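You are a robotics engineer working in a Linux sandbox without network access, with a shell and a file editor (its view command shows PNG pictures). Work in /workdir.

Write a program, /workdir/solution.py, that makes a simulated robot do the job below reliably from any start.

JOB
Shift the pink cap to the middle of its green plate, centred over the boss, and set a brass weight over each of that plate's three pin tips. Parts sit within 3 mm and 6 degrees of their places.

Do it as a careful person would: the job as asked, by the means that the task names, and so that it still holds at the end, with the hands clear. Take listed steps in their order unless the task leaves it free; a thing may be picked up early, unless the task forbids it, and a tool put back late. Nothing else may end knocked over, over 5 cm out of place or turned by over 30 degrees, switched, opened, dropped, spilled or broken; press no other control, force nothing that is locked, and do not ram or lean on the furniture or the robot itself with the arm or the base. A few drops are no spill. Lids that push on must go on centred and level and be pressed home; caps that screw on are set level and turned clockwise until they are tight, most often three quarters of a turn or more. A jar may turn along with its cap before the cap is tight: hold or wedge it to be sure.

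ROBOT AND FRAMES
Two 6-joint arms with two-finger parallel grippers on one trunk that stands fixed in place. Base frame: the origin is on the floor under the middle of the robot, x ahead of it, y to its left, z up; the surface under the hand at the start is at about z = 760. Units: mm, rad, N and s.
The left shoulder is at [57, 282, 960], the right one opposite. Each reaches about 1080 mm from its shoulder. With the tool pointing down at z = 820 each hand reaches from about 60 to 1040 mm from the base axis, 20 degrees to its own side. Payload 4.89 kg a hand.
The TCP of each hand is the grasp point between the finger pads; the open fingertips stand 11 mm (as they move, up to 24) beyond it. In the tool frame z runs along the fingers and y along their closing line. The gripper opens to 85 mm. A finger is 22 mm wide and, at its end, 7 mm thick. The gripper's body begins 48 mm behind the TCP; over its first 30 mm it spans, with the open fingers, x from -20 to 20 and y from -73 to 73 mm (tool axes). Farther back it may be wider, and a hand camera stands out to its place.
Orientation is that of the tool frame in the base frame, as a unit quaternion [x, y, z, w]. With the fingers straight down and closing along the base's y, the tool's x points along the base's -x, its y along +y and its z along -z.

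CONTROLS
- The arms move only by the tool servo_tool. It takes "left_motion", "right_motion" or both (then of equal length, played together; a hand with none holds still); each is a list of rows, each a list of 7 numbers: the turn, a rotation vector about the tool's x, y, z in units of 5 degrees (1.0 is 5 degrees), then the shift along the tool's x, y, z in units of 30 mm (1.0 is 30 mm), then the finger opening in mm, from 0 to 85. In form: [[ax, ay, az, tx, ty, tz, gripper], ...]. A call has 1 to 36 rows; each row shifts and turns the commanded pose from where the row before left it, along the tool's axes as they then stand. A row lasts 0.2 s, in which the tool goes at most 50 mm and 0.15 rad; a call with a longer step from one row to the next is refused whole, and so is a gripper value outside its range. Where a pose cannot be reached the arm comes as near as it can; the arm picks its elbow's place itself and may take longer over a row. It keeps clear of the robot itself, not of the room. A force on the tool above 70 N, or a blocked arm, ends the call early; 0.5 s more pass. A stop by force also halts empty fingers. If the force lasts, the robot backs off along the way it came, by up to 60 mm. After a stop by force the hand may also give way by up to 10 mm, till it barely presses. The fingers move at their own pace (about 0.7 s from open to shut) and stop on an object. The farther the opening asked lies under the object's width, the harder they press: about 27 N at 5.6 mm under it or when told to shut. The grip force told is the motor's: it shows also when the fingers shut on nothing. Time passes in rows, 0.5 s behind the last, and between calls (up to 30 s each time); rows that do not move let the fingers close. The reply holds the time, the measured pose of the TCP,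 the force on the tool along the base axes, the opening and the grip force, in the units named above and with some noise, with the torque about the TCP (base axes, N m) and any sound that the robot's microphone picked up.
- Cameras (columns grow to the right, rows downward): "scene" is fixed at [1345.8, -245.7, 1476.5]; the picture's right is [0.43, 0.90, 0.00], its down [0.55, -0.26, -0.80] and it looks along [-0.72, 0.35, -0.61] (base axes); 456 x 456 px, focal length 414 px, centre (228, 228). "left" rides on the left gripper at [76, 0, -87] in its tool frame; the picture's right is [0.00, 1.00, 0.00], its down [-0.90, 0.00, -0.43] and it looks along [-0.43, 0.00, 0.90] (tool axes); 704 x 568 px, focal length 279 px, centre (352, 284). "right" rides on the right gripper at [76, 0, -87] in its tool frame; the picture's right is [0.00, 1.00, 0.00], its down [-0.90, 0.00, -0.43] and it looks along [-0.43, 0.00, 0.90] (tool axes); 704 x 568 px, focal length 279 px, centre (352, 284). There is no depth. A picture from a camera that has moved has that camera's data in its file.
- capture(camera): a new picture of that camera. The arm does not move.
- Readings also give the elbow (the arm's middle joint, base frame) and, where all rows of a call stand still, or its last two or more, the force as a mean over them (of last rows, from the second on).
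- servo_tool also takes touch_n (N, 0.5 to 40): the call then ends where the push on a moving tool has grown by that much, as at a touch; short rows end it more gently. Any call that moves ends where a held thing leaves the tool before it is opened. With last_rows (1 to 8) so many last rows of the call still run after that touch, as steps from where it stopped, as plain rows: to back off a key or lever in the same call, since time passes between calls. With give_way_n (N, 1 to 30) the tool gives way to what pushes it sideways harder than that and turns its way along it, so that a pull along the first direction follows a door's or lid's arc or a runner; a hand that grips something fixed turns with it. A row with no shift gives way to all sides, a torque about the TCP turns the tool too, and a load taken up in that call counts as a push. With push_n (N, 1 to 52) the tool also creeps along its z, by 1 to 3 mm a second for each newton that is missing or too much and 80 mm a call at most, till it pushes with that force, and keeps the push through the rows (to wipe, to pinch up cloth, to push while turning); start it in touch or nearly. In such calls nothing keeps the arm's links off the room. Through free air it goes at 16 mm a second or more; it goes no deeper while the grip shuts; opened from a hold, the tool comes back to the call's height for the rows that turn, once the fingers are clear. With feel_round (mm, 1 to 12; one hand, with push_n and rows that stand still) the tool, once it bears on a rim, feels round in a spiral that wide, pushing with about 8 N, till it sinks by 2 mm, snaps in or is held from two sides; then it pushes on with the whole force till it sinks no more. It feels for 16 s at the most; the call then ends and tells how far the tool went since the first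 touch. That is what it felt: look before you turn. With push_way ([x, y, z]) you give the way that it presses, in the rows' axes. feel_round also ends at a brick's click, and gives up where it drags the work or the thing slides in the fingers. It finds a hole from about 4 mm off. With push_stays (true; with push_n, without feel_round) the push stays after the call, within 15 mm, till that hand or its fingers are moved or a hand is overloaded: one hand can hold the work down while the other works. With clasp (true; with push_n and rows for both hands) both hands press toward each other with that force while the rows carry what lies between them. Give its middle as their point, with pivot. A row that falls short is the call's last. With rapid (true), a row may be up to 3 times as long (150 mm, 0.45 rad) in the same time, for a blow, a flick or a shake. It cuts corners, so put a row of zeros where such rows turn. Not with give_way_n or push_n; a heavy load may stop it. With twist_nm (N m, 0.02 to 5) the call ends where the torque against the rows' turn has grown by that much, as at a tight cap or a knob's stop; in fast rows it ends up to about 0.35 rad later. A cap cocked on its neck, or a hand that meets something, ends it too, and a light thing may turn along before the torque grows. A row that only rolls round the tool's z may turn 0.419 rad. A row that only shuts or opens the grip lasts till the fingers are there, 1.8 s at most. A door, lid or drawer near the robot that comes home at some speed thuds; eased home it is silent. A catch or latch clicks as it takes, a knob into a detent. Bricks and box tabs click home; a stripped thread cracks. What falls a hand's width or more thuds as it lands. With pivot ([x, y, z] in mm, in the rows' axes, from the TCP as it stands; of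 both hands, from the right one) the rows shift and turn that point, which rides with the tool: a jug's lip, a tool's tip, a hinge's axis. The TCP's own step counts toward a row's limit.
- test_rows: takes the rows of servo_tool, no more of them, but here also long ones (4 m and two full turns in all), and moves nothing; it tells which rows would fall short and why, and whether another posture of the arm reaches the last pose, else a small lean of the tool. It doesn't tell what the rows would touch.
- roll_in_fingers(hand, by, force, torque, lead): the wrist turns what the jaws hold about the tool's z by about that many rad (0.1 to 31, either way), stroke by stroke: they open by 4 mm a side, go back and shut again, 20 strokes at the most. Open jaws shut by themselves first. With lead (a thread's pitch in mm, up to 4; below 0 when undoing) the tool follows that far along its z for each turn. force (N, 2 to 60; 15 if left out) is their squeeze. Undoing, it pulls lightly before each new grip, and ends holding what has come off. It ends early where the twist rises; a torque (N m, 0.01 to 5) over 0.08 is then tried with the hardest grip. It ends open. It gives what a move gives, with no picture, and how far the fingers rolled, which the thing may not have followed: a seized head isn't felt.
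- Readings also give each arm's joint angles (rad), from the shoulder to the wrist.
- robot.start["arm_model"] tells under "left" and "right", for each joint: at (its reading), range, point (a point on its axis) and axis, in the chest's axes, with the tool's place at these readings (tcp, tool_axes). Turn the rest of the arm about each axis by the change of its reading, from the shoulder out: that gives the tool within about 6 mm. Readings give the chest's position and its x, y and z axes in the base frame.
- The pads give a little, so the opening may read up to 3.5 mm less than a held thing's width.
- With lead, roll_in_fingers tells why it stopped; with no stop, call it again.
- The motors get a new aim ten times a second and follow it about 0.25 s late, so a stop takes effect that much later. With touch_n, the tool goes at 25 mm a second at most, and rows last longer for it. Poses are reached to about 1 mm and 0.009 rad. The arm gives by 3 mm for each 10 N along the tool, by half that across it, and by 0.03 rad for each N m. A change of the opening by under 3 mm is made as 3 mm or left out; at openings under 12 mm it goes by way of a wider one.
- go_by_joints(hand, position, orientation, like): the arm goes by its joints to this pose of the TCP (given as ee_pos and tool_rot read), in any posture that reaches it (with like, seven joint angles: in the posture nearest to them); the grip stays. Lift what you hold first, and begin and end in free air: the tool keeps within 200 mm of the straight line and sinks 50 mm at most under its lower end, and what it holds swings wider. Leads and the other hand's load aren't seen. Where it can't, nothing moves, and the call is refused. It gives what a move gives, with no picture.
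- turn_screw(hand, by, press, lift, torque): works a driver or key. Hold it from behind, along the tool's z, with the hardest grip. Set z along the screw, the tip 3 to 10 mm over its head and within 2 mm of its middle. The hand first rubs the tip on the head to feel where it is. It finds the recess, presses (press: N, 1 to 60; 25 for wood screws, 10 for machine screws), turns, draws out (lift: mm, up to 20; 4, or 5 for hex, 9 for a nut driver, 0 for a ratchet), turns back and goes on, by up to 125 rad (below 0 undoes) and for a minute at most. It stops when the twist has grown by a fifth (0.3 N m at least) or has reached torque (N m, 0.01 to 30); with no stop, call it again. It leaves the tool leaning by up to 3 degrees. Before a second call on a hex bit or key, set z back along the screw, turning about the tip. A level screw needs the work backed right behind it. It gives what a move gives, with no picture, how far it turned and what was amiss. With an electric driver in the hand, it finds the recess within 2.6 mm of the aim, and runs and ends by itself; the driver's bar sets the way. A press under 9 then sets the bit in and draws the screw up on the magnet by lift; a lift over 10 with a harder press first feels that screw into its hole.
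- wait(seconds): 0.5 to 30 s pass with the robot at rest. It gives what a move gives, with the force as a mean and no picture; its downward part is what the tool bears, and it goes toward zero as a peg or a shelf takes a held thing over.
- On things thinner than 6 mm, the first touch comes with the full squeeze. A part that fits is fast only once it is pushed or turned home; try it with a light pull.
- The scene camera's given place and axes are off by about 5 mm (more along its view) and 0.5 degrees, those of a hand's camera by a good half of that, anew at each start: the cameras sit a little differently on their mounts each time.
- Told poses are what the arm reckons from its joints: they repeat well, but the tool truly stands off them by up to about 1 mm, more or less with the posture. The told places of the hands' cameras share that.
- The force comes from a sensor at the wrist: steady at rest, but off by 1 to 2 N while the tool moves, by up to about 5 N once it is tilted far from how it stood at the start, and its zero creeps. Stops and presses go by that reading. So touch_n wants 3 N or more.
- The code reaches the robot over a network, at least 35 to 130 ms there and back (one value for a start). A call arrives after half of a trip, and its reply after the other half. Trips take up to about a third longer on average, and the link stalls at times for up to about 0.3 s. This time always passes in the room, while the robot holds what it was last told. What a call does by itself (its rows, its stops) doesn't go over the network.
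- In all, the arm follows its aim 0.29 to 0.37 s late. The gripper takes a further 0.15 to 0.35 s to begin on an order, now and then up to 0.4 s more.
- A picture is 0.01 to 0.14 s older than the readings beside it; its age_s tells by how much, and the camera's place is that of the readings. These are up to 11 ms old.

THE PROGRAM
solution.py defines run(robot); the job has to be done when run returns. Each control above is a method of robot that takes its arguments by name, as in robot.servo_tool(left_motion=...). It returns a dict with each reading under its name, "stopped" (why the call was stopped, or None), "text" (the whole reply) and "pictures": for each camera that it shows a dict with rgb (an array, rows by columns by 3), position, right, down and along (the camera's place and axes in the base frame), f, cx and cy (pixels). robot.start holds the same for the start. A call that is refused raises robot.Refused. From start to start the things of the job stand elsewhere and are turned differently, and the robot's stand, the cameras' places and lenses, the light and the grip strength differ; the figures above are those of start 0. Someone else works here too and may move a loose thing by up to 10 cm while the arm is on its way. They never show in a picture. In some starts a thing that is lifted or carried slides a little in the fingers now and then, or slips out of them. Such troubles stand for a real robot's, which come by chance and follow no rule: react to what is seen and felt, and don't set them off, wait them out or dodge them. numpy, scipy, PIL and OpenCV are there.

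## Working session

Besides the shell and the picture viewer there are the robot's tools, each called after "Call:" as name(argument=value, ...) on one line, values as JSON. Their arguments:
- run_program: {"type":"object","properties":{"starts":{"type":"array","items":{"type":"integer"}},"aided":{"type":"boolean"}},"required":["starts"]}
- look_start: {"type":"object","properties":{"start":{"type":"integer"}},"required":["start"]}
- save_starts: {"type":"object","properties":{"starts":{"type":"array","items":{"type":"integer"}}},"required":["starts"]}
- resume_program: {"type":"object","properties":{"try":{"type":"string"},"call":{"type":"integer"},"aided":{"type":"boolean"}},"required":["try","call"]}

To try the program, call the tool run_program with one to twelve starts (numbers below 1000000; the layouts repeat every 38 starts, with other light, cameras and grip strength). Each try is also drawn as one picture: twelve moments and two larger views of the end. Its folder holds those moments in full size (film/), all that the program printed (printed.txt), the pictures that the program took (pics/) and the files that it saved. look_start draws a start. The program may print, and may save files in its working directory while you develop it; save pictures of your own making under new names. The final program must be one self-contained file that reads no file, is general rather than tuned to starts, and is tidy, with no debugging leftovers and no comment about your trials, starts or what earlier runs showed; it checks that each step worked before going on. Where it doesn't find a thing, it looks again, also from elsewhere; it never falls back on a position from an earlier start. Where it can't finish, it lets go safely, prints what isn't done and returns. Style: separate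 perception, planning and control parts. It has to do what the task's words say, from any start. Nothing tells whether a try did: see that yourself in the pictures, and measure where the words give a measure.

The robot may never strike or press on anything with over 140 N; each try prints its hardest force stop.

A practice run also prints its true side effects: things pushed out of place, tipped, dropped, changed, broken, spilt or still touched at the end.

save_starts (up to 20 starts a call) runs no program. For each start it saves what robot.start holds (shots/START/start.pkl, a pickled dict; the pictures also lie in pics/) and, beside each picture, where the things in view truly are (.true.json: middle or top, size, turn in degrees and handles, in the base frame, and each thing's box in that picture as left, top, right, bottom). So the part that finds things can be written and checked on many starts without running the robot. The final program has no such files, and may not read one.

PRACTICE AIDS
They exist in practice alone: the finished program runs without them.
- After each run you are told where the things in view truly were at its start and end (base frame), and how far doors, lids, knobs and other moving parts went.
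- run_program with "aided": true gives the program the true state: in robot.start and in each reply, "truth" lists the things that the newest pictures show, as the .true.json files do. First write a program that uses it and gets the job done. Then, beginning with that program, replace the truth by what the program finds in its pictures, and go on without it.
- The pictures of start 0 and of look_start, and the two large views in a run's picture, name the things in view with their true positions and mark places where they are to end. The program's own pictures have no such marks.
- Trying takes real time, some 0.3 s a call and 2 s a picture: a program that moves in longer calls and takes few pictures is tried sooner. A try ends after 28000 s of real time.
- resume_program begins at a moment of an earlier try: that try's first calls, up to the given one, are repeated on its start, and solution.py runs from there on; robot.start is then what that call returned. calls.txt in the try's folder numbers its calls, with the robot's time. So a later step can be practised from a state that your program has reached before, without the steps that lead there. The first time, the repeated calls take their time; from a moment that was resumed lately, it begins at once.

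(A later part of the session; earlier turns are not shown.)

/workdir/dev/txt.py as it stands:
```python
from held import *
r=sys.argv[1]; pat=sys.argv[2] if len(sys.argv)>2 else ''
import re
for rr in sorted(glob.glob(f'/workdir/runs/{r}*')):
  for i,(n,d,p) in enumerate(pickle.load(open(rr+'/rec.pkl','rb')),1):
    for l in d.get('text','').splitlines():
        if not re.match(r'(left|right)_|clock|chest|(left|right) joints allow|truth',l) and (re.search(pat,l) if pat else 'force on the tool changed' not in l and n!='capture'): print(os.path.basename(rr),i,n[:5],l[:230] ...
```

```bash
cd /workdir; cat src/c_planning.py; sed -n 200,216p src/b_perception.py
```

```text
# ======================================================================================
# Planning
# ======================================================================================

CRUISE_Z = Plate.HEIGHT + 90.0
LOW_Z = BENCH_Z + 85.0  # a part carried at this height just clears what lies on the bench
DRAWER_PULLS = (0.0, 160.0, 140.0, 120.0, 100.0, 80.0)
REST_SPOTS = [(x, y, BENCH_Z - Plate.HEIGHT)  # from the plate
              for x in (-480, -520, -560) for y in (0, -50, 50, -100, 100, -150, 150)]
SPINS = Pose(R=np.array([rotation(UP * turn) for turn in np.arange(0, 360, 3) * DEG]))

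Posture = namedtuple("Posture", "wrist angles joint normal slack")
Stance = namedtuple("Stance", "tool cost")
Move = namedtuple("Move", "arm part source pick target put way cost")


class Arm:
    """One arm: a turning base, two links in an upright plane, and a wrist of three joints."""

    ROLL_LIMIT = 3.02

    def __init__(self, start, side):
        model, chest = start["arm_model"][side], np.array(start["chest position"])
        points, tcp = np.array(model["point"]) + chest, np.array(model["tcp"]) + chest
        normal, pointing = unit(model["axis"][1]), np.array(model["tool_axes"][2])
        self.side, self.base = side, points[0]
        self.span = norm(cross(points[3] - points[1], normal)) + norm(cross(points[4] - points[3], normal))
        self.hand = (tcp - points[5]) @ pointing
        wrist = tcp - pointing * self.hand
        self.link = abs((wrist - points[5]) @ unit(model["axis"][5]))
        self.offset = (wrist - self.base) @ normal
        self.barred = []  # places that the wrist was sent to in vain

    def heading(self, place):
        x, y, _ = (place - self.base).T
        return np.arctan2(y, x) - np.arcsin(np.clip(self.offset / np.hypot(x, y), -1, 1))

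    def posture(self, tool):
        """The wrist's place and angles, its first joint, the normal of the arm's plane and the reach to spare.

        The tool may be one pose or a stack of them.
        """
        x, y, z = np.moveaxis(tool.R, -1, 0)
        wrist = tool.p - z * self.hand
        heading = self.heading(wrist)
        ahead, normal = level(heading), level(heading + np.pi / 2)
        link = np.cross(z, normal)
        link /= np.linalg.norm(link, axis=-1, keepdims=True) + 1e-9
        angles = np.array([np.arctan2(link[..., 2], (link * ahead).sum(-1)),
                           np.arccos(np.clip((z * normal).sum(-1), -1, 1)),
                           np.arctan2((link * y).sum(-1), -(link * x).sum(-1))])
        joint = wrist - self.link * link
        slack = self.span - np.linalg.norm(joint - self.offset * normal - self.base, axis=-1)
        return Posture(wrist, angles, joint, normal, slack)

    def balls(self, posture):
        """Middles and radii of balls that cover the wrist, the forearm's end and the housing beside that."""
        ends = [posture.joint - share * self.offset * posture.normal for share in (0.0, 0.95, 1.1)]
        return np.stack([posture.wrist, *ends], -2), np.array([62.0, 62.0, 60.0, 42.0])

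    def allows(self, posture, spare=1.5):
        """Whether the posture is in reach and keeps off the trunk, the other shoulder and the bench."""
        fine = (posture.slack > spare) & (posture.slack < 500) & (abs(posture.angles[2]) < self.ROLL_LIMIT)
        for place in posture.wrist, posture.joint:
            fine &= (place[..., 0] > self.base[0] + 150) & (apart(place, self.base * [1, -1, 1]) > 330)
        return fine & (posture.joint[..., 2] > BENCH_Z + 105) & is_new(posture.wrist, self.barred, 60.0)

    def within_reach(self, tool):
        """The tool pose, drawn in toward the base if the arm would fall short of it."""
        posture = self.posture(tool)
        return tool.shifted(level(self.heading(posture.wrist)) * min(posture.slack - 1.0, 0.0))

    def path(self, start, goal):
        """A function from 0..1 to tool poses on the way, on which no wrist joint winds up."""
        step = start.step_to(goal)
        if norm(step[3:]) < 0.1 and norm(step[:3]) < 200:
            return lambda share: start.nudged(share * step)
        first, last = self.posture(start), self.posture(goal)

        def pose_at(share):
            wrist = first.wrist + share * (last.wrist - first.wrist)
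            pitch, swing, roll = first.angles + share * (last.angles - first.angles)
            ahead = level(self.heading(wrist))
            normal, link = cross(UP, ahead), ahead * np.cos(pitch) + UP * np.sin(pitch)
            z = normal * np.cos(swing) + cross(normal, link) * np.sin(swing)
            p = np.r_[(wrist + z * self.hand)[:2], start.p[2] + share * (goal.p[2] - start.p[2])]
            return Pose(p, np.column_stack([-link, cross(link, z), z])).spun(roll)

        return pose_at

    def parked(self):
        """A pose high beside the robot, out of the other arm's way."""
        return leaning(self.base + [300.0, np.sign(self.base[1]) * 190.0, 140.0], np.pi, 0.0)

    def viewpoint(self, mount, place, height=CRUISE_Z, aside=0.0, turn=30 * DEG, lean=30 * DEG):
        """A tool pose from which the camera sees a place clear of the fingers, or None.

        The camera is turned off the arm's heading by turn and stands beside the place by aside.
        """
        azimuth = self.heading(place) + np.sign(self.offset) * turn
        compromises = [(shift, less) for shift in range(-140, 141, 20) for less in (0, 15, 30, 45)]
        for shift, less in sorted(compromises, key=lambda pair: abs(pair[0]) + 3 * pair[1]):
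            tool = leaning(UP * height, azimuth, lean - less * DEG)
            eye = tool @ mount
            sight = eye.R @ [0.0, -0.3, 1.0]
            spot = eye.p + sight * (place[2] - eye.p[2]) / sight[2]
            tool = tool.shifted(place - spot + level(azimuth + np.pi / 2) * aside + level(self.heading(place)) * shift)
            if self.allows(self.posture(tool), spare=20.0):
                return tool
        return None


class Gripper:
    """The shape of a hand, in the tool frame."""

    PAD_WIDTH, MARGIN = 22.0, 3.0
    BULK = np.array([(0, y, -70, 22) for y in (-50, -25, 0, 25, 50)]
                    + [(x, y, z, 12) for x, z in ((76, -87), (88, -112)) for y in (-20, 0, 20)]
                    + [(55, 0, -100, 20), (-45, 0, -115, 25), (0, 0, -110, 45), (0, 0, -170, 48)], float)

    @staticmethod
    def tip(opening):
        """How far the fingertips stand beyond the TCP: they move on an arc."""
        return np.sqrt(57.15 ** 2 - (opening / 2 - 5.2) ** 2) - 33.15

    @classmethod
    def fingertips(cls, opening):
        return np.array([(0.0, side * (opening / 2 + 3.5), cls.tip(opening)) for side in (-1, 1)])

    @classmethod
    def balls(cls, part):
        """Balls (x, y, z, radius) that cover the hand while it opens and shuts on the part."""
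        finger = [(0, 11, 0), (0, 11, 7.5), (9, 11, 8), (18, 11, 9), (28, 11, 12), (38, 14, 20), (50, 18, 28)]
        return np.r_[[(x * breadth, side * (opening / 2 + out), cls.tip(opening) - back, 0.0)
                      for opening, rows in ((part.opening, finger), (2 * part.radius, finger[:2]))
                      for back, breadth, out in rows for x in (-1, 0, 1) for side in (-1, 1)], cls.BULK]

    @classmethod
    def grasps(cls, part):
        """Every firm grasp across the part, as a Stance in its frame, the best first."""
        tip, flank = cls.tip(2 * part.radius), UP * np.arange(part.flank[0] + 0.25, part.flank[1], 0.5)[:, None]
        grasps = []
        for pitch in np.arange(-175, 181, 5) * DEG:
            centred = leaning(flank.mean(0), 0.0, pitch)
            for across in (-8, -6, -4, -2, 0, 2, 4, 6, 8):
                for depth in (0, 2, 4, 7, 11):
                    tool = centred @ Pose((-across, 0.0, depth - tip))
                    x, _, z = tool.local(flank).T
                    contact = 0.5 * ((abs(x) < cls.PAD_WIDTH / 2 - cls.MARGIN) & (z < tip - 1.0)).sum()
                    if contact >= 7.5:
                        grasps.append(Stance(tool, 0.3 * (np.ptp(part.flank) - contact)
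                                             + 0.015 * across ** 2 + 0.04 * (11 - depth)))
        return sorted(grasps, key=lambda grasp: grasp.cost)


class Surroundings:
    """What the hand has to keep off: the fixture, as it stands round the plate, and loose parts."""

    BLOCKS = [((-128, -111), (121, 115), 2.0),       # the plate with its glue bead
              ((115, 75), (198, 115), 3.0),          # its tab
              ((-128, 110), (121, 157), -3.0),       # the blocks that carry it
              ((-205, 323), (235, 334), 65.0)]       # the drawer's front pane
    GUARD = ((-230, 333), (1000, 373), 100.0)        # the fixed rail over the shut drawer's front
    ENDS = [((-700, 215), (-255, 900), 40.0),        # the bench's ends, with tall things and controls
            ((-700, -1200), (400, -690), 40.0),
            ((-290, -1200), (400, -740), 150.0)]
    WORK_AREA = ((-700, -590), (220, 333))           # where a part can be fetched from
    SLOT_X = -235.0                                  # the bench ends here, with a slot before the drawer
    CLUTTER = 12.0                                   # allowed for on bench that was not seen to be bare

    def __init__(self, plate, loose=(), felt=(), bare=()):
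        """Loose parts are given as (part, pose), felt things as the places touched."""
        self.plate, self.shut, self.bare = plate, plate.shut, bare
        low, high, top = self.GUARD
        self.guard = (np.subtract(low, (0, plate.pull)), np.subtract(high, (0, plate.pull)), top)
        self.posts = [(plate.pose.p, 7.0, plate.pose.p[2] + 13.0)]
        self.posts += [(pin, 5.0, pin[2] + Plate.PIN_HEIGHT) for pin in plate.pose.place(Plate.PINS)]
        for part, pose in loose:
            points = pose.place(part.points)
            self.posts.append((pose.p, apart(points, pose.p).max() + 2.0, points[:, 2].max() + 2.0))
        self.posts += [(place, 4.0, place[2] + 2.0) for place in felt]

    def clearance(self, middles, radii, part, pose):
        """How far each ball stays off everything on its way down to the part at this pose."""
        lowest = np.where(radii > 0, BENCH_Z + self.CLUTTER * is_new(pose.p, self.bare), BENCH_Z - 4)
        clear = np.minimum(middles[..., 2] - np.maximum(part.foot(pose), lowest),
                           self._off(self.BLOCKS + [self.guard], self.plate.pose.local(middles)))
        for place, radius, top in self.posts:
            clear = np.minimum(clear, np.maximum(apart(middles, place) - radius, middles[..., 2] - top))
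        return clear - radii

    @staticmethod
    def _off(blocks, points):
        """How far each point stays beside or above all of the blocks."""
        gaps = []
        for low, high, top in blocks:
            beside = np.linalg.norm(points[..., :2] - np.clip(points[..., :2], low, high), axis=-1)
            gaps.append(np.maximum(np.where(beside > 0, beside, -np.inf), points[..., 2] - top))
        return np.min(gaps, axis=0)

    def admits(self, arm, posture):
        """Whether the arm can take the posture and stays off the things at the bench's ends."""
        middles, radii = arm.balls(posture)
        return arm.allows(posture) & (self._off(self.ENDS, self.shut.local(middles)) > radii + 8).all(-1)

    def way(self, arm, pick, put):
        """Tool poses from over the pick to over the put, such that a part that slips out stays on the bench.

        They keep low over the bench, and cross the slot by the shortest way.
        """
        on_bench = [self.shut.local(tool.p)[0] < self.SLOT_X for tool in (pick, put)]
        if all(on_bench):
            return [pick.at_height(LOW_Z), put.at_height(LOW_Z)]
        start, goal = pick.at_height(CRUISE_Z), put.at_height(CRUISE_Z)
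        gate = self.plate.pose.place((self.SLOT_X - 45, np.clip(self.plate.pose.local(pick.p)[1], -50, 50), 0.0))
        share = apart(pick.p, gate) / (apart(pick.p, gate) + apart(gate, put.p))
        gate = Pose(gate, arm.path(start, goal)(share).R).at_height(LOW_Z)
        if on_bench[0] and self.admits(arm, arm.posture(gate)):
            return [pick.at_height(LOW_Z), gate, gate.at_height(CRUISE_Z), goal]
        return [start, goal]

    def in_work_area(self, place):
        local = self.shut.local(place)[:2]
        return bool((local == np.clip(local, *self.WORK_AREA)).all())

    def kept_in(self, tool):
        """The tool pose, moved aside if the hand would come low over either end of the work area."""
        (_, right), (_, left) = self.WORK_AREA
        _, y, z = self.shut.local(tool.p)
        return tool.shifted(self.shut.R[:, 1] * (np.clip(y, right, left - 65) - y)) if z < 150 else tool


class Planner:
    """Chooses arm, grasp and tool poses to bring one kind of part from one pose to another."""

    MOST_LEAN = 72 * DEG

    def __init__(self, part, arms):
        self.part, self.arms = part, arms
        self.grasps, self.balls = Gripper.grasps(part), Gripper.balls(part)

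    def stance(self, arm, grasp, pose, surroundings):
        """The best tool pose for this grasp of the part at this pose, or None."""
        tools = pose @ SPINS @ grasp
        lean, skew = np.arccos(np.clip(-tools.axis[:, 2], -1, 1)), abs(tools.R[:, 2, 1])
        usable = (lean < self.MOST_LEAN) & (skew < 0.26)
        if not usable.any():
            return None
        posture = arm.posture(tools)
        usable &= surroundings.admits(arm, posture) & arm.allows(arm.posture(tools.at_height(CRUISE_Z)))
        k = np.flatnonzero(usable)
        if not len(k):
            return None
        middles, radii = arm.balls(posture)
        middles = np.concatenate([middles[k], self.balls[:, :3] @ tools.R[k].transpose(0, 2, 1) + tools.p[k, None]], 1)
        radii = np.r_[radii, self.balls[:, 3]]
        clear = surroundings.clearance(middles, radii, self.part, pose)
        least, bulk = clear.min(1), clear[:, radii > 0].min(1)
        roll = posture.angles[2, k] * np.sign(arm.offset)
        cost = (np.maximum(6 - least, 0) + 0.05 * np.maximum(12 - least, 0) + 0.02 * np.maximum(50 - bulk, 0)
                + 0.15 * np.maximum(25 - posture.slack[k], 0) + 6 * skew[k]
                + 0.6 * abs(lean[k] - 15 * DEG) + 0.15 * abs(roll - 2.6) + 10 * np.maximum(abs(roll) - 2.92, 0))
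        cost[(least < 2.5) | (bulk < 8)] = np.inf
        best = cost.argmin()
        return Stance(Pose(tools.p[k[best]], tools.R[k[best]]), cost[best]) if np.isfinite(cost[best]) else None

    def _from_above(self, grasp, *poses):
        """Whether the grasp can come from far enough above with the part at each of the poses."""
        return all(abs(angle(grasp.axis, -UP) - angle(pose.axis, UP)) < self.MOST_LEAN for pose in poses)

    def reaches(self, source, target, surroundings):
        """Whether there is any move from source to target in one grasp."""
        return any(all(self.stance(arm, grasp.tool, pose, surroundings) for pose in (target, source))
                   for grasp in self.grasps if self._from_above(grasp.tool, source, target) for arm in self.arms)

    def direct(self, source, target, surroundings):
        """The best move from source to target in one grasp, or None."""
        best, grasps = None, [grasp for grasp in self.grasps if self._from_above(grasp.tool, source, target)]
        for handicap, arm in enumerate(self.arms):
            for grasp in grasps:
                limit = (best.cost if best else np.inf) - grasp.cost - 1.5 * handicap
                if limit <= 0:
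                    break
                put = self.stance(arm, grasp.tool, target, surroundings)
                pick = put and put.cost < limit and self.stance(arm, grasp.tool, source, surroundings)
                if pick and put.cost + pick.cost < limit:
                    cost = grasp.cost + put.cost + pick.cost + 1.5 * handicap
                    way = surroundings.way(arm, pick.tool, put.tool)
                    best = Move(arm, self.part, source, pick.tool, target, put.tool, way, cost)
        return best

    def detour(self, source, surroundings):
        """A move to a bare spot that leaves the part more upright or easier to take, or None.

        No grasp turns the cap right over, but set on its rim past its balance it settles on its mouth.
        """
        for tilt in np.multiply(self.part.tilts, DEG):
            spots = [spot for spot in surroundings.bare
                     if tilt < angle(source.axis, UP) - 20 * DEG or is_new(spot, [source.p])]
            azimuths = np.multiply((120, -120, 90, -90) if np.sin(tilt) > 0.1 else (0,), DEG)
            for spot, azimuth in product(spots, azimuths):
                rest = self.part.resting(spot, UP * np.cos(tilt) + level(azimuth) * np.sin(tilt), BENCH_Z)
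                move = self.direct(source, rest, surroundings)
                if move:
                    return move
        return None


def aligned(tool, held, target):
    """The tool pose nearest to this one that has the held part exactly at the target."""
    now = tool @ held
    R = rotation(cross(now.axis, target.axis) / np.sinc(angle(now.axis, target.axis) / np.pi)) @ tool.R
    return Pose(target.p - R @ held.p, R)


            spreads = np.r_[spreads, [4.0] * 3, [0.3 * DEG] * 3]
        for reach in (7, 4, 2.5, 2) if spread > 3 or calibrate else (3.5, 2.5, 2):
            traced = [(view, *self.trace(view, pose, reach)) for view in views]

            def misfit(step):
                return np.concatenate([
                    self._misfit(view, view.pose.nudged(step[6:]) if view.camera is calibrate else view.pose,
                                 pose.nudged(step[:6]), found, pixels) for view, found, pixels in traced])

            for scale in (2 * reach, reach, reach / 1.5):
                offset = self.pose.step_to(pose)
                if calibrate:
                    offset = np.r_[offset, Pose().step_to(calibrate.correction)]
                step = robust_step(misfit, offset, spreads, scale)
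                pose = pose.nudged(step[:6])
                if calibrate:
                    calibrate.correction = calibrate.correction.nudged(step[6:])
```

```bash
cd /workdir; cat src/d_control.py
```

```text
# ======================================================================================
# Control
# ======================================================================================

class Hand:
    """Drives one arm and its gripper, and takes its pictures."""

    ROWS_PER_CALL = 36

    def __init__(self, robot, side):
        self.robot, self.side = robot, side
        self.arm, self.camera = Arm(robot.start, side), Camera()
        self.readings, self.opening = robot.start, 85.0
        self.aim = self.pose
        self.mount = self.aim.inverse() @ View(robot.start["pictures"][side], self.camera).told

    def reading(self, name):
        return self.readings[f"{self.side}_{name}"]

    @property
    def pose(self):
        return Pose(self.reading("ee_pos"), Rotation.from_quat(self.reading("tool_rot")).as_matrix())

    def look(self):
        return View(self.robot.capture(camera=self.side)["pictures"][self.side], self.camera)

    def look_from(self, tool):
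        self.travel(tool)
        return self.look()

    def _play(self, poses, **options):
        """Sends the tool through the poses. Tells why it was stopped, or None."""
        for first in range(0, len(poses), self.ROWS_PER_CALL):
            rows, aim = [], self.aim
            for pose in map(self.arm.within_reach, poses[first:first + self.ROWS_PER_CALL]):
                step, aim = aim.step_to(pose), pose
                rows.append([*np.r_[step[3:] / (5 * DEG), step[:3] / 30].tolist(), self.opening])
            try:
                self.readings = self.robot.servo_tool(**{f"{self.side}_motion": rows}, **options)
            except self.robot.Refused as refusal:
                raise Trouble(f"a move was refused: {refusal}") from refusal
            self.aim = self.pose if self.readings["stopped"] else aim
            if self.readings["stopped"]:
                return self.readings["stopped"]
        return None

    def _way(self, start, goal, stride):
        """Poses from start to goal, at most a stride apart, easing in and out."""
        path = self.arm.path(start, goal)
        samples = [path(share) for share in np.linspace(0, 1, 13)]
        steps = np.array([a.step_to(b) for a, b in zip(samples, samples[1:])])
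        rows = 12 * max(np.linalg.norm(steps[:, :3], axis=1).max() / stride,
                        np.linalg.norm(steps[:, 3:], axis=1).max() / 0.13)
        count = int(rows) + (4 if rows > 2 else 1)
        speeds = np.minimum(np.minimum(np.arange(count) + 1, count - np.arange(count)), 3 if rows > 2 else 1)
        return [path(share) for share in np.cumsum(speeds) / speeds.sum()]

    def move(self, *goals, stride=42.0):
        """Goes through free air by way of the goals, comes to rest and checks that it arrived."""
        poses = [pose for a, b in zip((self.aim, *goals), goals) for pose in self._way(a, b, stride)]
        stopped = self._play(poses + poses[-1:] * 2)
        miss = self.aim.step_to(self.pose)
        miss = max(norm(miss[:3]), 100 * norm(miss[3:]))
        if miss > 6.0 or "leant on" in self.readings["text"]:
            back = poses[:-5:-1]
            self._play(back + back[-1:] * 2)
            stopped = f"the {self.side} hand did not get where it was sent"
        if miss > 2.0:
            self.aim = self.pose
        if stopped:
            if "held thing" not in stopped:
                self.arm.barred.append(self.arm.posture(goals[-1]).wrist)
            raise Trouble(stopped.split(";")[0])

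    def travel(self, goal):
        """Goes to the goal above everything that stands on the bench."""
        def lifted(pose):
            return [pose.at_height(CRUISE_Z)] if pose.p[2] < CRUISE_Z - 1 else []

        self.move(*lifted(self.aim), *lifted(goal), goal)

    def feel(self, goal, stride, force):
        """Creeps toward the goal until the tool meets that force. Tells whether it did."""
        count = int(norm(goal.p - self.aim.p) / stride) + 1
        path = self.arm.path(self.aim, goal)
        return self._play([path((i + 1) / count) for i in range(count)], touch_n=force) is not None

    def feel_round(self, force, width):
        """Bears down and circles till the tool sinks or is held from two sides."""
        self._play([self.aim] * 4, push_n=force, push_way=(-UP @ self.aim.R).tolist(), feel_round=width)
        self.aim = self.pose

    def set_opening(self, opening):
        self.opening = float(opening)
        self._play([self.aim] * 4)

    def holds(self, part):
        return self.opening < 2 * part.radius and abs(self.reading("opening") - 2 * part.radius + 1) < 4


class Carry:
    """Carries out one planned move: takes the part, watches it in the fingers and sets it down."""

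    TOUCH_N = 4.5
    HOVER = 20.0
    SLACK_TO_CIRCLE = 15.0  # an outstretched arm lies low and has no room to feel round for a pin

    def __init__(self, hand, move):
        self.hand, self.move, self.part = hand, move, move.part
        self.seen, self.obstacles, self.blocked = None, [], False

    @property
    def held(self):
        """The part's pose in the tool frame."""
        return self.hand.mount @ self.seen

    def pick(self):
        hand, part, pick = self.hand, self.part, self.move.pick
        closing = pick.R[:, 1]
        rise = unit(UP - closing * closing[2])
        hand.opening = part.opening
        hand.travel(pick.shifted(rise * 45))
        view = hand.look()
        if part.fills(view, self.move.source) < 0.8:
            raise Trouble(f"the {part.name} is no longer where it was seen")
        source = part.follow(view, self.move.source, 1.5, 0.3)
        pick = pick.shifted((source.p - self.move.source.p) * [1, 1, 0])
        if hand.feel(pick, stride=5.0, force=8.0):
            if norm(hand.pose.p - pick.p) > 4:
                self.obstacles = list(hand.pose.place(Gripper.fingertips(part.opening)))
                raise Trouble(f"the fingers met something on their way down to the {part.name}")
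            hand.move(hand.aim.shifted(UP * 1.5))
        hand.set_opening(2 * part.radius - 8)
        if not hand.holds(part):
            raise Trouble(f"the fingers did not shut on the {part.name}")
        view = hand.look()
        pose = part.follow(view, hand.pose @ self._between_pads(hand.pose.inverse() @ source), 1.5, 0.4)
        self.seen = view.told.inverse() @ pose
        log("pick", part.name, source.p - self.move.source.p, "held", self.held.p, "planned", (pick.inverse() @ self.move.source).p, hand.reading("opening"), hand.reading("finger_force"))
        if part.fills(view, pose) < 0.6:
            raise Trouble(f"the {part.name} does not sit in the fingers as planned")
        hand.move(hand.aim.shifted(rise * 30), stride=15.0)

    @staticmethod
    def _between_pads(held):
        """Shut fingers centre a part and set its axis along their pads."""
        flat = np.array([1.0, 0.0, 1.0])
        z, y = unit(held.axis * flat), np.array([0.0, 1.0, 0.0])
        return Pose(held.p * flat, np.column_stack([cross(y, z), y, z]))

    def watch(self):
        """Takes a picture and follows the part, which may have slid. Gives the view and the pose."""
        view = self.hand.look()
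        guess = view.told @ self.seen
        pose = self.part.follow(view, guess, 0.9, 2.5)
        log("slid", pose.p - guess.p, angle(pose.axis, guess.axis) / DEG)
        self.seen = view.told.inverse() @ pose
        return view, pose

    def put(self, plate=None):
        """Sets the part down at its target, which is taken relative to the plate if one is given."""
        hand, part, target = self.hand, self.part, self.move.target
        hover = aligned(self.move.put, self.held, target).shifted(UP * self.HOVER)
        hand.move(*self.move.way, stride=24.0)
        hand.move(hover.at_height(hand.aim.p[2]))
        self.blocked = hand.feel(hover, stride=5.0, force=8.0) and hand.holds(part)
        if self.blocked:
            raise Trouble(f"something stands where the {part.name} is to go")
        for _ in range(3):
            if not hand.holds(part):
                raise Trouble(f"the {part.name} slipped out of the fingers")
            hand.move(hand.aim.at_height(hover.p[2]), hover, stride=10.0)
            view, pose = self.watch()
            if plate:
                target = plate.seen_in(view) @ plate.pose.inverse() @ self.move.target
            if self._lower(pose, target, over_pin=plate and part is WEIGHT):
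                return self.release()
        raise Trouble(f"the {part.name} does not come to rest at its place")

    def _lower(self, pose, target, over_pin):
        """Lowers the part from its pose till it bears. Tells whether it then rests at the target."""
        hand = self.hand
        tool, held = aligned(hand.aim, hand.aim.inverse() @ pose, target), hand.pose.inverse() @ pose
        hand.move(tool.shifted(UP * 9), stride=10.0)
        bears = hand.feel(tool.shifted(UP * -11), stride=1.2, force=self.TOUCH_N)
        log("put", self.part.name, bears, (hand.pose @ held).p - target.p, "slack", hand.arm.posture(tool).slack)
        sits_high = bears and hand.holds(self.part) and (hand.pose @ held).p[2] > target.p[2] + 1.2
        if over_pin and sits_high and hand.arm.posture(tool).slack > self.SLACK_TO_CIRCLE:
            hand.feel_round(force=9.0, width=4.0)
            log("round", (hand.pose @ held).p - target.p, hand.readings["stopped"])
            bears = hand.feel(hand.aim.shifted(UP * -10), stride=1.2, force=self.TOUCH_N)
            log("round2", bears, (hand.pose @ held).p - target.p, hand.reading("contact_force"))
        miss = (hand.pose @ held).p - target.p
        return bears and hand.holds(self.part) and norm(miss[:2]) < 4.5 and miss[2] < (3.0 if over_pin else 7.0)

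    def release(self):
        self.hand.set_opening(self.part.opening)
        self.hand.move(self.hand.aim.shifted(UP * 40), stride=12.0)

    def has_dropped(self):
        return self.seen is not None and not self.hand.holds(self.part)

    def give_up(self):
        """Takes a part that is still held back to where it came from, and lets go."""
        hand, pick = self.hand, self.move.pick
        if self.seen is not None and hand.holds(self.part):
            if apart(hand.aim.p, pick.p) > 8:
                with reporting():
                    hand.travel(pick.shifted(UP * 25))
            hand.feel(hand.aim.shifted(UP * (pick.p[2] - 10 - hand.aim.p[2])), stride=2.0, force=self.TOUCH_N)
        self.release()


class Drawer:
    """Slides the drawer by the block that sticks out from under the plate's near corner."""

    GRASP = leaning((-120.7, 133.2, 5.7), 90 * DEG, 35 * DEG)
    BLOCK_WIDTH, OPENING, GIVE, MOST_FORCE = 10.0, 36.0, 2.5, 30.0

    @classmethod
    def slide(cls, hand, plate, pull):
        """Brings the drawer so far out, or home if the pull is zero. Gives the pull that the hand felt."""
        grasp = plate.pose @ cls.GRASP
        hand.opening = cls.OPENING
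        hand.travel(grasp.shifted(UP * 45))
        try:
            if hand.feel(grasp, stride=5.0, force=8.0):
                raise Trouble("the fingers met something on their way down to the drawer")
            hand.set_opening(0.0)
            if abs(hand.reading("opening") - cls.BLOCK_WIDTH) > 3:
                raise Trouble("the fingers did not shut on the drawer's block")
            beyond = plate.pulled(pull + np.sign(pull - plate.pull) * cls.GIVE)
            hand.feel(beyond.pose @ cls.GRASP, stride=4.0, force=cls.MOST_FORCE)
            log("drawer", pull, hand.pose.p - grasp.p, hand.readings["stopped"], hand.reading("contact_force"))
            return plate.pull + (hand.pose.p - grasp.p) @ plate.pose.R[:, 1]
        finally:
            hand.set_opening(cls.OPENING)
            hand.move(hand.aim.shifted(UP * 40), stride=12.0)
```

```bash
cd /workdir; cat src/e_job.py; ls runs/027_start200 runs/027_start200/pics | head -150
```

```text
# ======================================================================================
# The job
# ======================================================================================

Goal = namedtuple("Goal", "name part place")

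GOALS = [Goal("the cap over the boss", CAP, (0.0, 0.0, 0.0)),
         Goal("a weight over the far corner pin", WEIGHT, tuple(Plate.PINS[0])),
         Goal("a weight over the pin of the far side", WEIGHT, tuple(Plate.PINS[1])),
         Goal("a weight over the near corner pin", WEIGHT, tuple(Plate.PINS[2]))]


class Job:
    """Looks, plans and acts in turn until every goal is seen to be met."""

    ROUNDS, MOST_DETOURS, MOST_BLOCKS = 60, 14, 3
    LOOKOUTS = [(560.0, -50.0), (850.0, 150.0), (560.0, 300.0), (820.0, -200.0), (520.0, -350.0), (950.0, 350.0)]

    def __init__(self, robot):
        self.robot = robot
        self.hands = {side: Hand(robot, side) for side in ("left", "right")}
        self.cameras = {"scene": Camera(), **{side: hand.camera for side, hand in self.hands.items()}}
        self.hand, self.calibrated, self.plate = None, set(), None
        self.arms = [hand.arm for hand in self.hands.values()]
        self.planners = {part: Planner(part, self.arms) for part in (CAP, WEIGHT)}
        views = [View(picture, self.cameras[name]) for name, picture in robot.start["pictures"].items()]
        self.clues = {part: part.places(views) for part in (CAP, WEIGHT)}
        self.open_goals, self.unchecked = list(GOALS), None
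        self.attempts, self.dead_ends, self.detours = Counter(), Counter(), 0
        self.allowance = {goal: np.zeros(3) for goal in GOALS}  # aims off, against a miss that was seen
        self.obstacles = []

    def do(self):
        for place in self.clues[CAP][:1] + 2 * self.LOOKOUTS:
            with reporting():
                self.find_plate(place)
                break
        for _ in range(self.ROUNDS if self.plate else 0):
            goals = [goal for goal in self.open_goals if self.dead_ends[goal] < 2]
            with reporting():
                if sum(len(arm.barred) for arm in self.arms) > self.MOST_BLOCKS:
                    return
                elif self.unchecked:
                    self.audit()
                elif not goals:
                    return
                elif not self.advance(goals[0]):
                    self.dead_ends[goals[0]] += 1

    def finish(self):
        """Shuts the drawer, takes the hands clear and tells what is left undone."""
        if self.plate:
            with reporting():
                self.set_drawer(0.0)
        for hand in self.hands.values():
            with reporting():
                hand.travel(hand.arm.parked())
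        undone = [goal.name for goal in self.open_goals]
        undone += [f"checking {self.unchecked.name}"] if self.unchecked else []
        undone += ["shutting the drawer"] if self.plate and self.plate.pull else []
        print(f"Not done: {'; '.join(undone)}." if undone else "Done: the cap and the three weights are in place.")

    # ---- Looking ---------------------------------------------------------------------

    def use(self, hand):
        """Makes this the working hand; the other one gets out of its way."""
        if hand is not self.hand:
            other = next(other for other in self.hands.values() if other is not hand)
            other.travel(other.arm.parked())
            self.hand = hand
        if self.plate and hand not in self.calibrated:
            self.calibrate(self.plate, spread=1.0, turn=0.2 * DEG)
            self.calibrated.add(hand)

    def views_of(self, place, *outlooks):
        """Pictures of a place, one for each outlook, by a hand that can take them."""
        for hand in sorted(self.hands.values(), key=lambda hand: hand is not self.hand):
            tools = [self.viewpoint(hand, place, **outlook) for outlook in outlooks]
            if all(tools):
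                self.use(hand)
                return [hand.look_from(tool) for tool in tools]
        return []

    def viewpoint(self, hand, place, **outlook):
        """A tool pose over the work area from which to see a place, or None."""
        tool = hand.arm.viewpoint(hand.mount, place, **outlook)
        if tool and self.plate:
            tool = Surroundings(self.plate).kept_in(tool)
        return tool if tool and hand.arm.allows(hand.arm.posture(tool)) else None

    def overview(self, place):
        return self.views_of(np.r_[place[:2], BENCH_Z], dict(height=1000.0))

    def survey(self, place):
        """Wide views of a place: from a hand high above it and from the fixed camera."""
        views = self.overview(place)
        return views + [View(self.robot.capture(camera="scene")["pictures"]["scene"], self.cameras["scene"])]

    def sight_plate(self, place):
        """The rough pose of the glued plate, if it is round about a place."""
        for view in self.overview(place):
            plate = Plate.search(view, place)
            if plate:
                return Pose(np.r_[plate.pose.p[:2], Plate.HEIGHT], plate.pose.R)
        raise Trouble("the glued plate is not to be seen from here")

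    def find_plate(self, place):
        pose = self.calibrate(Plate(self.sight_plate(place)), spread=8.0, turn=3 * DEG)
        if pose is None:
            raise Trouble("the plate does not look the same from all sides")
        self.plate, self.calibrated = Plate(pose), {self.hand}

    def calibrate(self, plate, spread, turn):
        """Finds how the working hand's camera sits, from views of the plate at several turns and leans.

        Gives the plate's pose as these views have it, or None if they don't agree.
        """
        hand = self.hand
        tools = [self.viewpoint(hand, plate.pose.p, turn=aside * DEG, lean=lean * DEG)
                 for aside, lean in ((30, 50), (30, 15), (100, 10), (165, -15))]
        views = [hand.look_from(tool) for tool in tools if tool]
        if views:
            pose, agreeing = plate.fit(views, spread, turn, calibrate=hand.camera)
            log("calibrated", hand.side, len(views), pose.p, agreeing, hand.camera.correction.p)
            if agreeing >= 80 * len(views):
                return pose
        hand.camera.correction = Pose()
        return None

    def target(self, goal):
        return self.plate.pose @ Pose(goal.place + UP * goal.part.half_height)

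    def settled(self):
        """The parts that are in their places, as (part, pose)."""
        return [(goal.part, self.target(goal)) for goal in GOALS if goal not in self.open_goals]

    def loose(self, part, places):
        """Those of the places that lie in the work area and are not taken by a settled part."""
        taken = [pose.p for kind, pose in self.settled() if kind is part]
        return [place for place in filter(Surroundings(self.plate).in_work_area, places)
                if is_new(place, taken, part.radius)]

    def note(self, part, places):
        """Makes these the first clues to where such parts are."""
        self.clues[part] = places + [clue for clue in self.clues[part] if is_new(clue, places)]

    def inspect(self, part, place, known):
        """Looks closely at a place. Gives the pose of a part there that isn't known yet, or None, and the views."""
        views = self.views_of(place, dict(aside=120.0), dict(aside=-120.0))
        for third_look in False, True:
            if third_look:
                views += self.views_of(place, dict(lean=5 * DEG, turn=60 * DEG))
            nearby = [other for other in self.loose(part, part.places(views))
                      if apart(other, place) < 150 and is_new(other, known, part.radius)]
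            for other in sorted(nearby, key=lambda other: apart(other, place))[:3]:
                sighting = part.identify(views, other)
                log("inspect", part.name, place, other, sighting.pose.p, sighting.pose.axis, sighting.score)
                if sighting.score > 0.66:
                    return sighting.pose, views
            if not nearby:
                break
        return None, views

    def find(self, part):
        """Yields the loose parts of this kind, each with the views that show it. It looks all over if need be."""
        looked_at, found = [], []
        for lookout in [None] + self.LOOKOUTS:
            if lookout:
                self.note(part, self.loose(part, part.places(self.survey(lookout)))[:4])
            for place in self.loose(part, self.clues[part])[:5]:
                if is_new(place, looked_at + found):
                    pose, views = self.inspect(part, place, found)
                    looked_at.append(place)
                    if pose:
                        found.append(pose.p)
                        yield pose, views

    def audit(self):
        """Looks at the plate and notes which goals are met, the newest one with most care."""
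        self.set_drawer(0.0)
        newest = self.unchecked
        place = (self.target(newest).p + self.plate.pose.p) / 2
        views = self.views_of(place, dict(aside=110.0, height=910.0), dict(aside=-110.0, height=910.0))
        met = []
        for goal in (goal for goal in GOALS if goal not in self.open_goals):
            target, miss = self.target(goal).p, self.miss(goal, views)
            fresh_cap = goal is newest and goal.part is CAP
            tolerance = 1.7 if fresh_cap and self.attempts[goal] < 3 else 2.8
            if norm(miss) > tolerance:
                miss = self.miss(goal, self.views_of(target, dict(aside=70.0), dict(aside=-70.0, lean=15 * DEG)))
            if norm(miss) <= tolerance:
                met.append(goal)
            else:
                self.note(goal.part, [target])
                if fresh_cap and norm(miss) < 5:
                    self.allowance[goal] -= 0.8 * miss
        self.open_goals, self.unchecked = [goal for goal in GOALS if goal not in met], None

    def miss(self, goal, views):
        """The level shift from the goal's place to where the views show its part; endless if they don't."""
        if views:
            target = self.plate.seen_in(*views) @ self.plate.pose.inverse() @ self.target(goal)
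            sighting = goal.part.fit_resting(views, target)
            log("audit", goal.name, sighting.pose.p - target.p, sighting.score)
            if sighting.score > 0.5:
                return (sighting.pose.p - target.p) * [1, 1, 0]
        return np.full(3, np.inf)

    def neighbours(self, part, source, views):
        """The parts other than the one at the source, settled or shown by the views, the nearest first."""
        others = [(kind, pose) for kind, pose in self.settled() if apart(pose.p, source.p) > 5]
        for kind in CAP, WEIGHT:
            count = sum(goal.part is kind for goal in self.open_goals)
            for place in self.loose(kind, kind.places(views))[:2 * count]:
                if apart(place, source.p) > part.radius + kind.radius - 4:
                    sighting = kind.identify(views, place)
                    log("neighbour", kind.name, place, apart(place, source.p), sighting.pose.p, sighting.score)
                    if sighting.score > 0.55 and apart(sighting.pose.p, source.p) > part.radius:
                        others.append((kind, sighting.pose))
        return sorted(others, key=lambda other: apart(other[1].p, source.p))

    # ---- Acting ----------------------------------------------------------------------

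    def set_drawer(self, pull):
        """Slides the drawer until the plate is seen to stand so far out."""
        slides = 0
        while abs(self.plate.pull - pull) > (5.0 if pull else 0.0):
            slides += 1
            if slides > 3:
                raise Trouble("the drawer does not slide")
            self.use(self.hands["left"])
            with reporting():
                self.plate = self.plate.pulled(Drawer.slide(self.hand, self.plate, pull))
            seen = self.plate.pull + self.plate.pose.local(self.sight_plate(self.plate.pose.p).p)[1]
            log("drawer seen", self.plate.pull, seen)
            self.plate = self.plate.pulled(seen if seen > 3.0 else 0.0)

    def in_reach(self, goal, pull):
        """Whether a hand could bring the goal's part from the bench to its place with the drawer so far out."""
        plate = self.plate.pulled(pull)
        shift = plate.pose.p - self.plate.pose.p
        surroundings = Surroundings(plate, [(part, pose.shifted(shift)) for part, pose in self.settled()])
        source = goal.part.resting(plate.shut.place(REST_SPOTS[0]), UP, BENCH_Z)
        return self.planners[goal.part].reaches(source, self.target(goal).shifted(shift), surroundings)

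    def bring_in_reach(self, goal):
        """Leaves the drawer shut if that will do, or else pulls it out. Tells whether the goal is then in reach."""
        for pull in DRAWER_PULLS:
            if self.in_reach(goal, pull):
                self.set_drawer(pull)
                if self.in_reach(goal, self.plate.pull):
                    return True
        return False

    def bare_spots(self, part, source):
        """Looks for bare bench, where the part lies and in front of the plate."""
        spots = list(self.plate.shut.place(REST_SPOTS))
        middle = np.mean(spots, axis=0)
        if abs(part.foot(source) - BENCH_Z) < 3:
            spots.insert(0, np.r_[source.p[:2], BENCH_Z])
        for turn in 15, 90:
            views = self.views_of(middle, dict(height=1090.0, lean=5 * DEG, turn=turn * DEG))
            bare = [spot for spot in spots if any(is_bare(view, spot, part, source) for view in views)]
            log("bare", len(bare))
            if bare:
                return bare[:5]
        return []

    def set_aside(self, part, source, others):
        """Moves a part to a bare spot, more upright if it can. Tells whether there was such a move."""
        if self.detours >= self.MOST_DETOURS:
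            return False
        surroundings = Surroundings(self.plate, others, self.obstacles, self.bare_spots(part, source))
        move = self.planners[part].detour(source, surroundings)
        if move:
            self.open_goals = [goal for goal in GOALS
                               if goal in self.open_goals or apart(self.target(goal).p, source.p) < 5]
            self.carry_out(move)
            self.detours += 1
            self.note(part, [move.target.p])
        return bool(move)

    def make_room(self, part, source, others):
        """Moves a neighbour that may stand in the fingers' way. Tells whether there was such a move."""
        return any(self.set_aside(*other, [(part, source)] + [rest for rest in others if rest is not other])
                   for other in others if apart(other[1].p, source.p) < part.radius + other[0].radius + 45)

    def advance(self, goal):
        """One move to the goal, or one that makes it easier. Tells whether there was one."""
        part, stuck = goal.part, []
        self.arms.sort(key=lambda arm: arm is not self.hand.arm)
        if not self.bring_in_reach(goal):
            print(f"No hand reaches far enough to set {goal.name}.")
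            return False
        for source, views in self.find(part):
            others = self.neighbours(part, source, views)
            surroundings = Surroundings(self.plate, others, self.obstacles)
            move = self.planners[part].direct(source, self.target(goal).shifted(self.allowance[goal]), surroundings)
            if move:
                self.carry_out(move, self.plate)
                self.open_goals.remove(goal)
                self.attempts[goal] += 1
                self.dead_ends.clear()
                self.unchecked = goal
                return True
            if self.set_aside(part, source, others):
                return True
            stuck.append((source, others))
            if apart(source.p, self.target(goal).p) < 2 * part.radius + 10:
                break  # it leaves no room there for another one
        if any(self.make_room(part, source, others) for source, others in stuck):
            return True
        print(f"There is no {part.name} that can be taken.")
        self.obstacles = []
        return False

    def carry_out(self, move, plate=None):
        log("move", move.arm.side, move.cost, move.target.p, move.target.axis, "pick", move.pick.p, move.pick.axis, move.pick.R[:, 0], "put", move.put.axis, move.put.R[:, 0])
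        part = move.part
        self.use(self.hands[move.arm.side])
        self.clues[part] = [clue for clue in self.clues[part] if is_new(clue, [move.source.p])]
        carry = Carry(self.hand, move)
        try:
            carry.pick()
            carry.put(plate)
        except TROUBLES:
            self.note(part, [move.source.p])
            self.obstacles += carry.obstacles
            if carry.has_dropped():
                self.note(part, [np.r_[self.hand.pose.p[:2], move.source.p[2]]])
            if carry.blocked:
                self.note(WEIGHT, [move.target.p])
            carry.give_up()
            raise


def run(robot):
    job = Job(robot)
    try:
        job.do()
    finally:
        job.finish()
runs/027_start200:
calls.txt
film
film.png
log.txt
pics
printed.txt
rec.pkl
solution.py

runs/027_start200/pics:
000_left.json
000_left.png
000_right.json
000_right.png
000_scene.json
000_scene.png
004_left.json
004_left.png
006_left.json
006_left.png
009_left.json
009_left.png
011_left.json
011_left.png
014_left.json
014_left.png
017_left.json
017_left.png
019_left.json
019_left.png
022_left.json
022_left.png
025_left.json
025_left.png
028_left.json
028_left.png
037_left.json
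037_left.png
046_left.json
046_left.png
048_left.json
048_left.png
051_left.json
051_left.png
054_left.json
054_left.png
062_left.json
062_left.png
070_left.json
070_left.png
072_left.json
072_left.png
075_left.json
075_left.png
077_left.json
077_left.png
080_left.json
080_left.png
084_left.json
084_left.png
087_left.json
087_left.png
089_left.json
089_left.png
093_left.json
093_left.png
101_left.json
101_left.png
108_left.json
108_left.png
111_left.json
111_left.png
113_left.json
113_left.png
115_left.json
115_left.png
118_left.json
118_left.png
121_left.json
121_left.png
129_left.json
129_left.png
136_left.json
136_left.png
138_left.json
138_left.png
140_left.json
140_left.png
143_left.json
143_left.png
145_left.json
145_left.png
147_left.json
147_left.png
149_left.json
149_left.png
153_left.json
153_left.png
158_left.json
158_left.png
161_left.json
161_left.png
163_left.json
163_left.png
167_left.json
167_left.png
173_left.json
173_left.png
176_left.json
176_left.png
178_left.json
178_left.png
180_left.json
180_left.png
184_left.json
184_left.png
191_left.json
191_left.png
193_left.json
193_left.png
195_left.json
195_left.png
197_left.json
197_left.png
199_left.json
199_left.png
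201_left.json
201_left.png
204_left.json
204_left.png
206_left.json
206_left.png
208_left.json
208_left.png
210_left.json
210_left.png
212_left.json
212_left.png
213_scene.json
213_scene.png
215_left.json
215_left.png
217_left.json
217_left.png
219_left.json
219_left.png
221_left.json
221_left.png
222_scene.json
```

```bash
cd /workdir; ls runs/027_start200/pics | grep png | tail -70 | tr '\n' ' '; cat dev/pics.py; cat dev/hook.py; cat dev/build.sh; cd dev; python txt.py 027 'leant|reach|blocked' | tail -30
```

```text
191_left.png 193_left.png 195_left.png 197_left.png 199_left.png 201_left.png 204_left.png 206_left.png 208_left.png 210_left.png 212_left.png 213_scene.png 215_left.png 217_left.png 219_left.png 221_left.png 222_scene.png 224_left.png 226_left.png 228_left.png 230_left.png 232_left.png 235_left.png 236_scene.png 238_left.png 240_left.png 242_left.png 244_left.png 245_scene.png 247_left.png 248_scene.png 250_left.png 252_left.png 254_left.png 256_left.png 257_scene.png 259_left.png 261_left.png 263_left.png 265_left.png 267_left.png 269_left.png 271_left.png 274_left.png 276_left.png 278_left.png 280_left.png 282_left.png 284_left.png 286_left.png 288_left.png 289_scene.png 291_left.png 293_left.png 295_left.png 297_left.png 298_scene.png 300_left.png 302_left.png 304_left.png 305_scene.png 307_left.png 309_left.png 311_left.png 313_left.png 314_scene.png 316_left.png 317_scene.png 319_left.png 320_scene.png import sys,glob,cv2,numpy as np
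# pics.py [crop] run:id ...
crop=sys.argv[1]=='crop'; ims=[]
for a in sys.argv[1+crop:]:
    r,ids=a.split(':')
    for n in ids.split(','):
        im=cv2.imread(glob.glob(f'/workdir/runs/{r}/pics/{int(n):03d}_*.png')[0])
        if crop: im=cv2.resize(im[250:450,252:452],(400,400),interpolation=cv2.INTER_CUBIC)
        else:
            b=np.zeros((568,704,3),'u1'); b[:im.shape[0],:im.shape[1]]=im; im=b
        cv2.putText(im,a.split('_')[1].split(':')[0]+' '+n,(5,20),0,.6,(0,255,255),2); ims.append(im)
n=4 if crop else 2
while len(ims)%n: ims.append(ims[0]*0)
cv2.imwrite('/tmp/a.png',np.vstack([np.hstack(ims[i:i+n]) for i in range(0,len(ims),n)]))


import pickle as _pickle
_run = run


class _Spy:
    def __init__(self, robot):
        self.r, self.start, self.Refused, self.rec = robot, robot.start, robot.Refused, []

    def __getattr__(self, name):
        def call(**kw):
            out = getattr(self.r, name)(**kw)
            self.rec.append((name, {k: v for k, v in out.items() if k not in ("pictures",)},
                             {c: {k: v for k, v in p.items() if k != "rgb"} for c, p in out.get("pictures", {}).items()} if name == "capture" else None))
            return out
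        return call


def run(robot):
    spy = _Spy(robot)
    try:
        _run(spy)
    finally:
        _pickle.dump(spy.rec, open("rec.pkl", "wb"))
cd /workdir; cat src/*.py dev/log.py > dev/sol.py; [ -n "$1" ] && cp dev/sol.py solution.py; true
027_start308 63 servo the left forearm leant on something, up to 4 N
```

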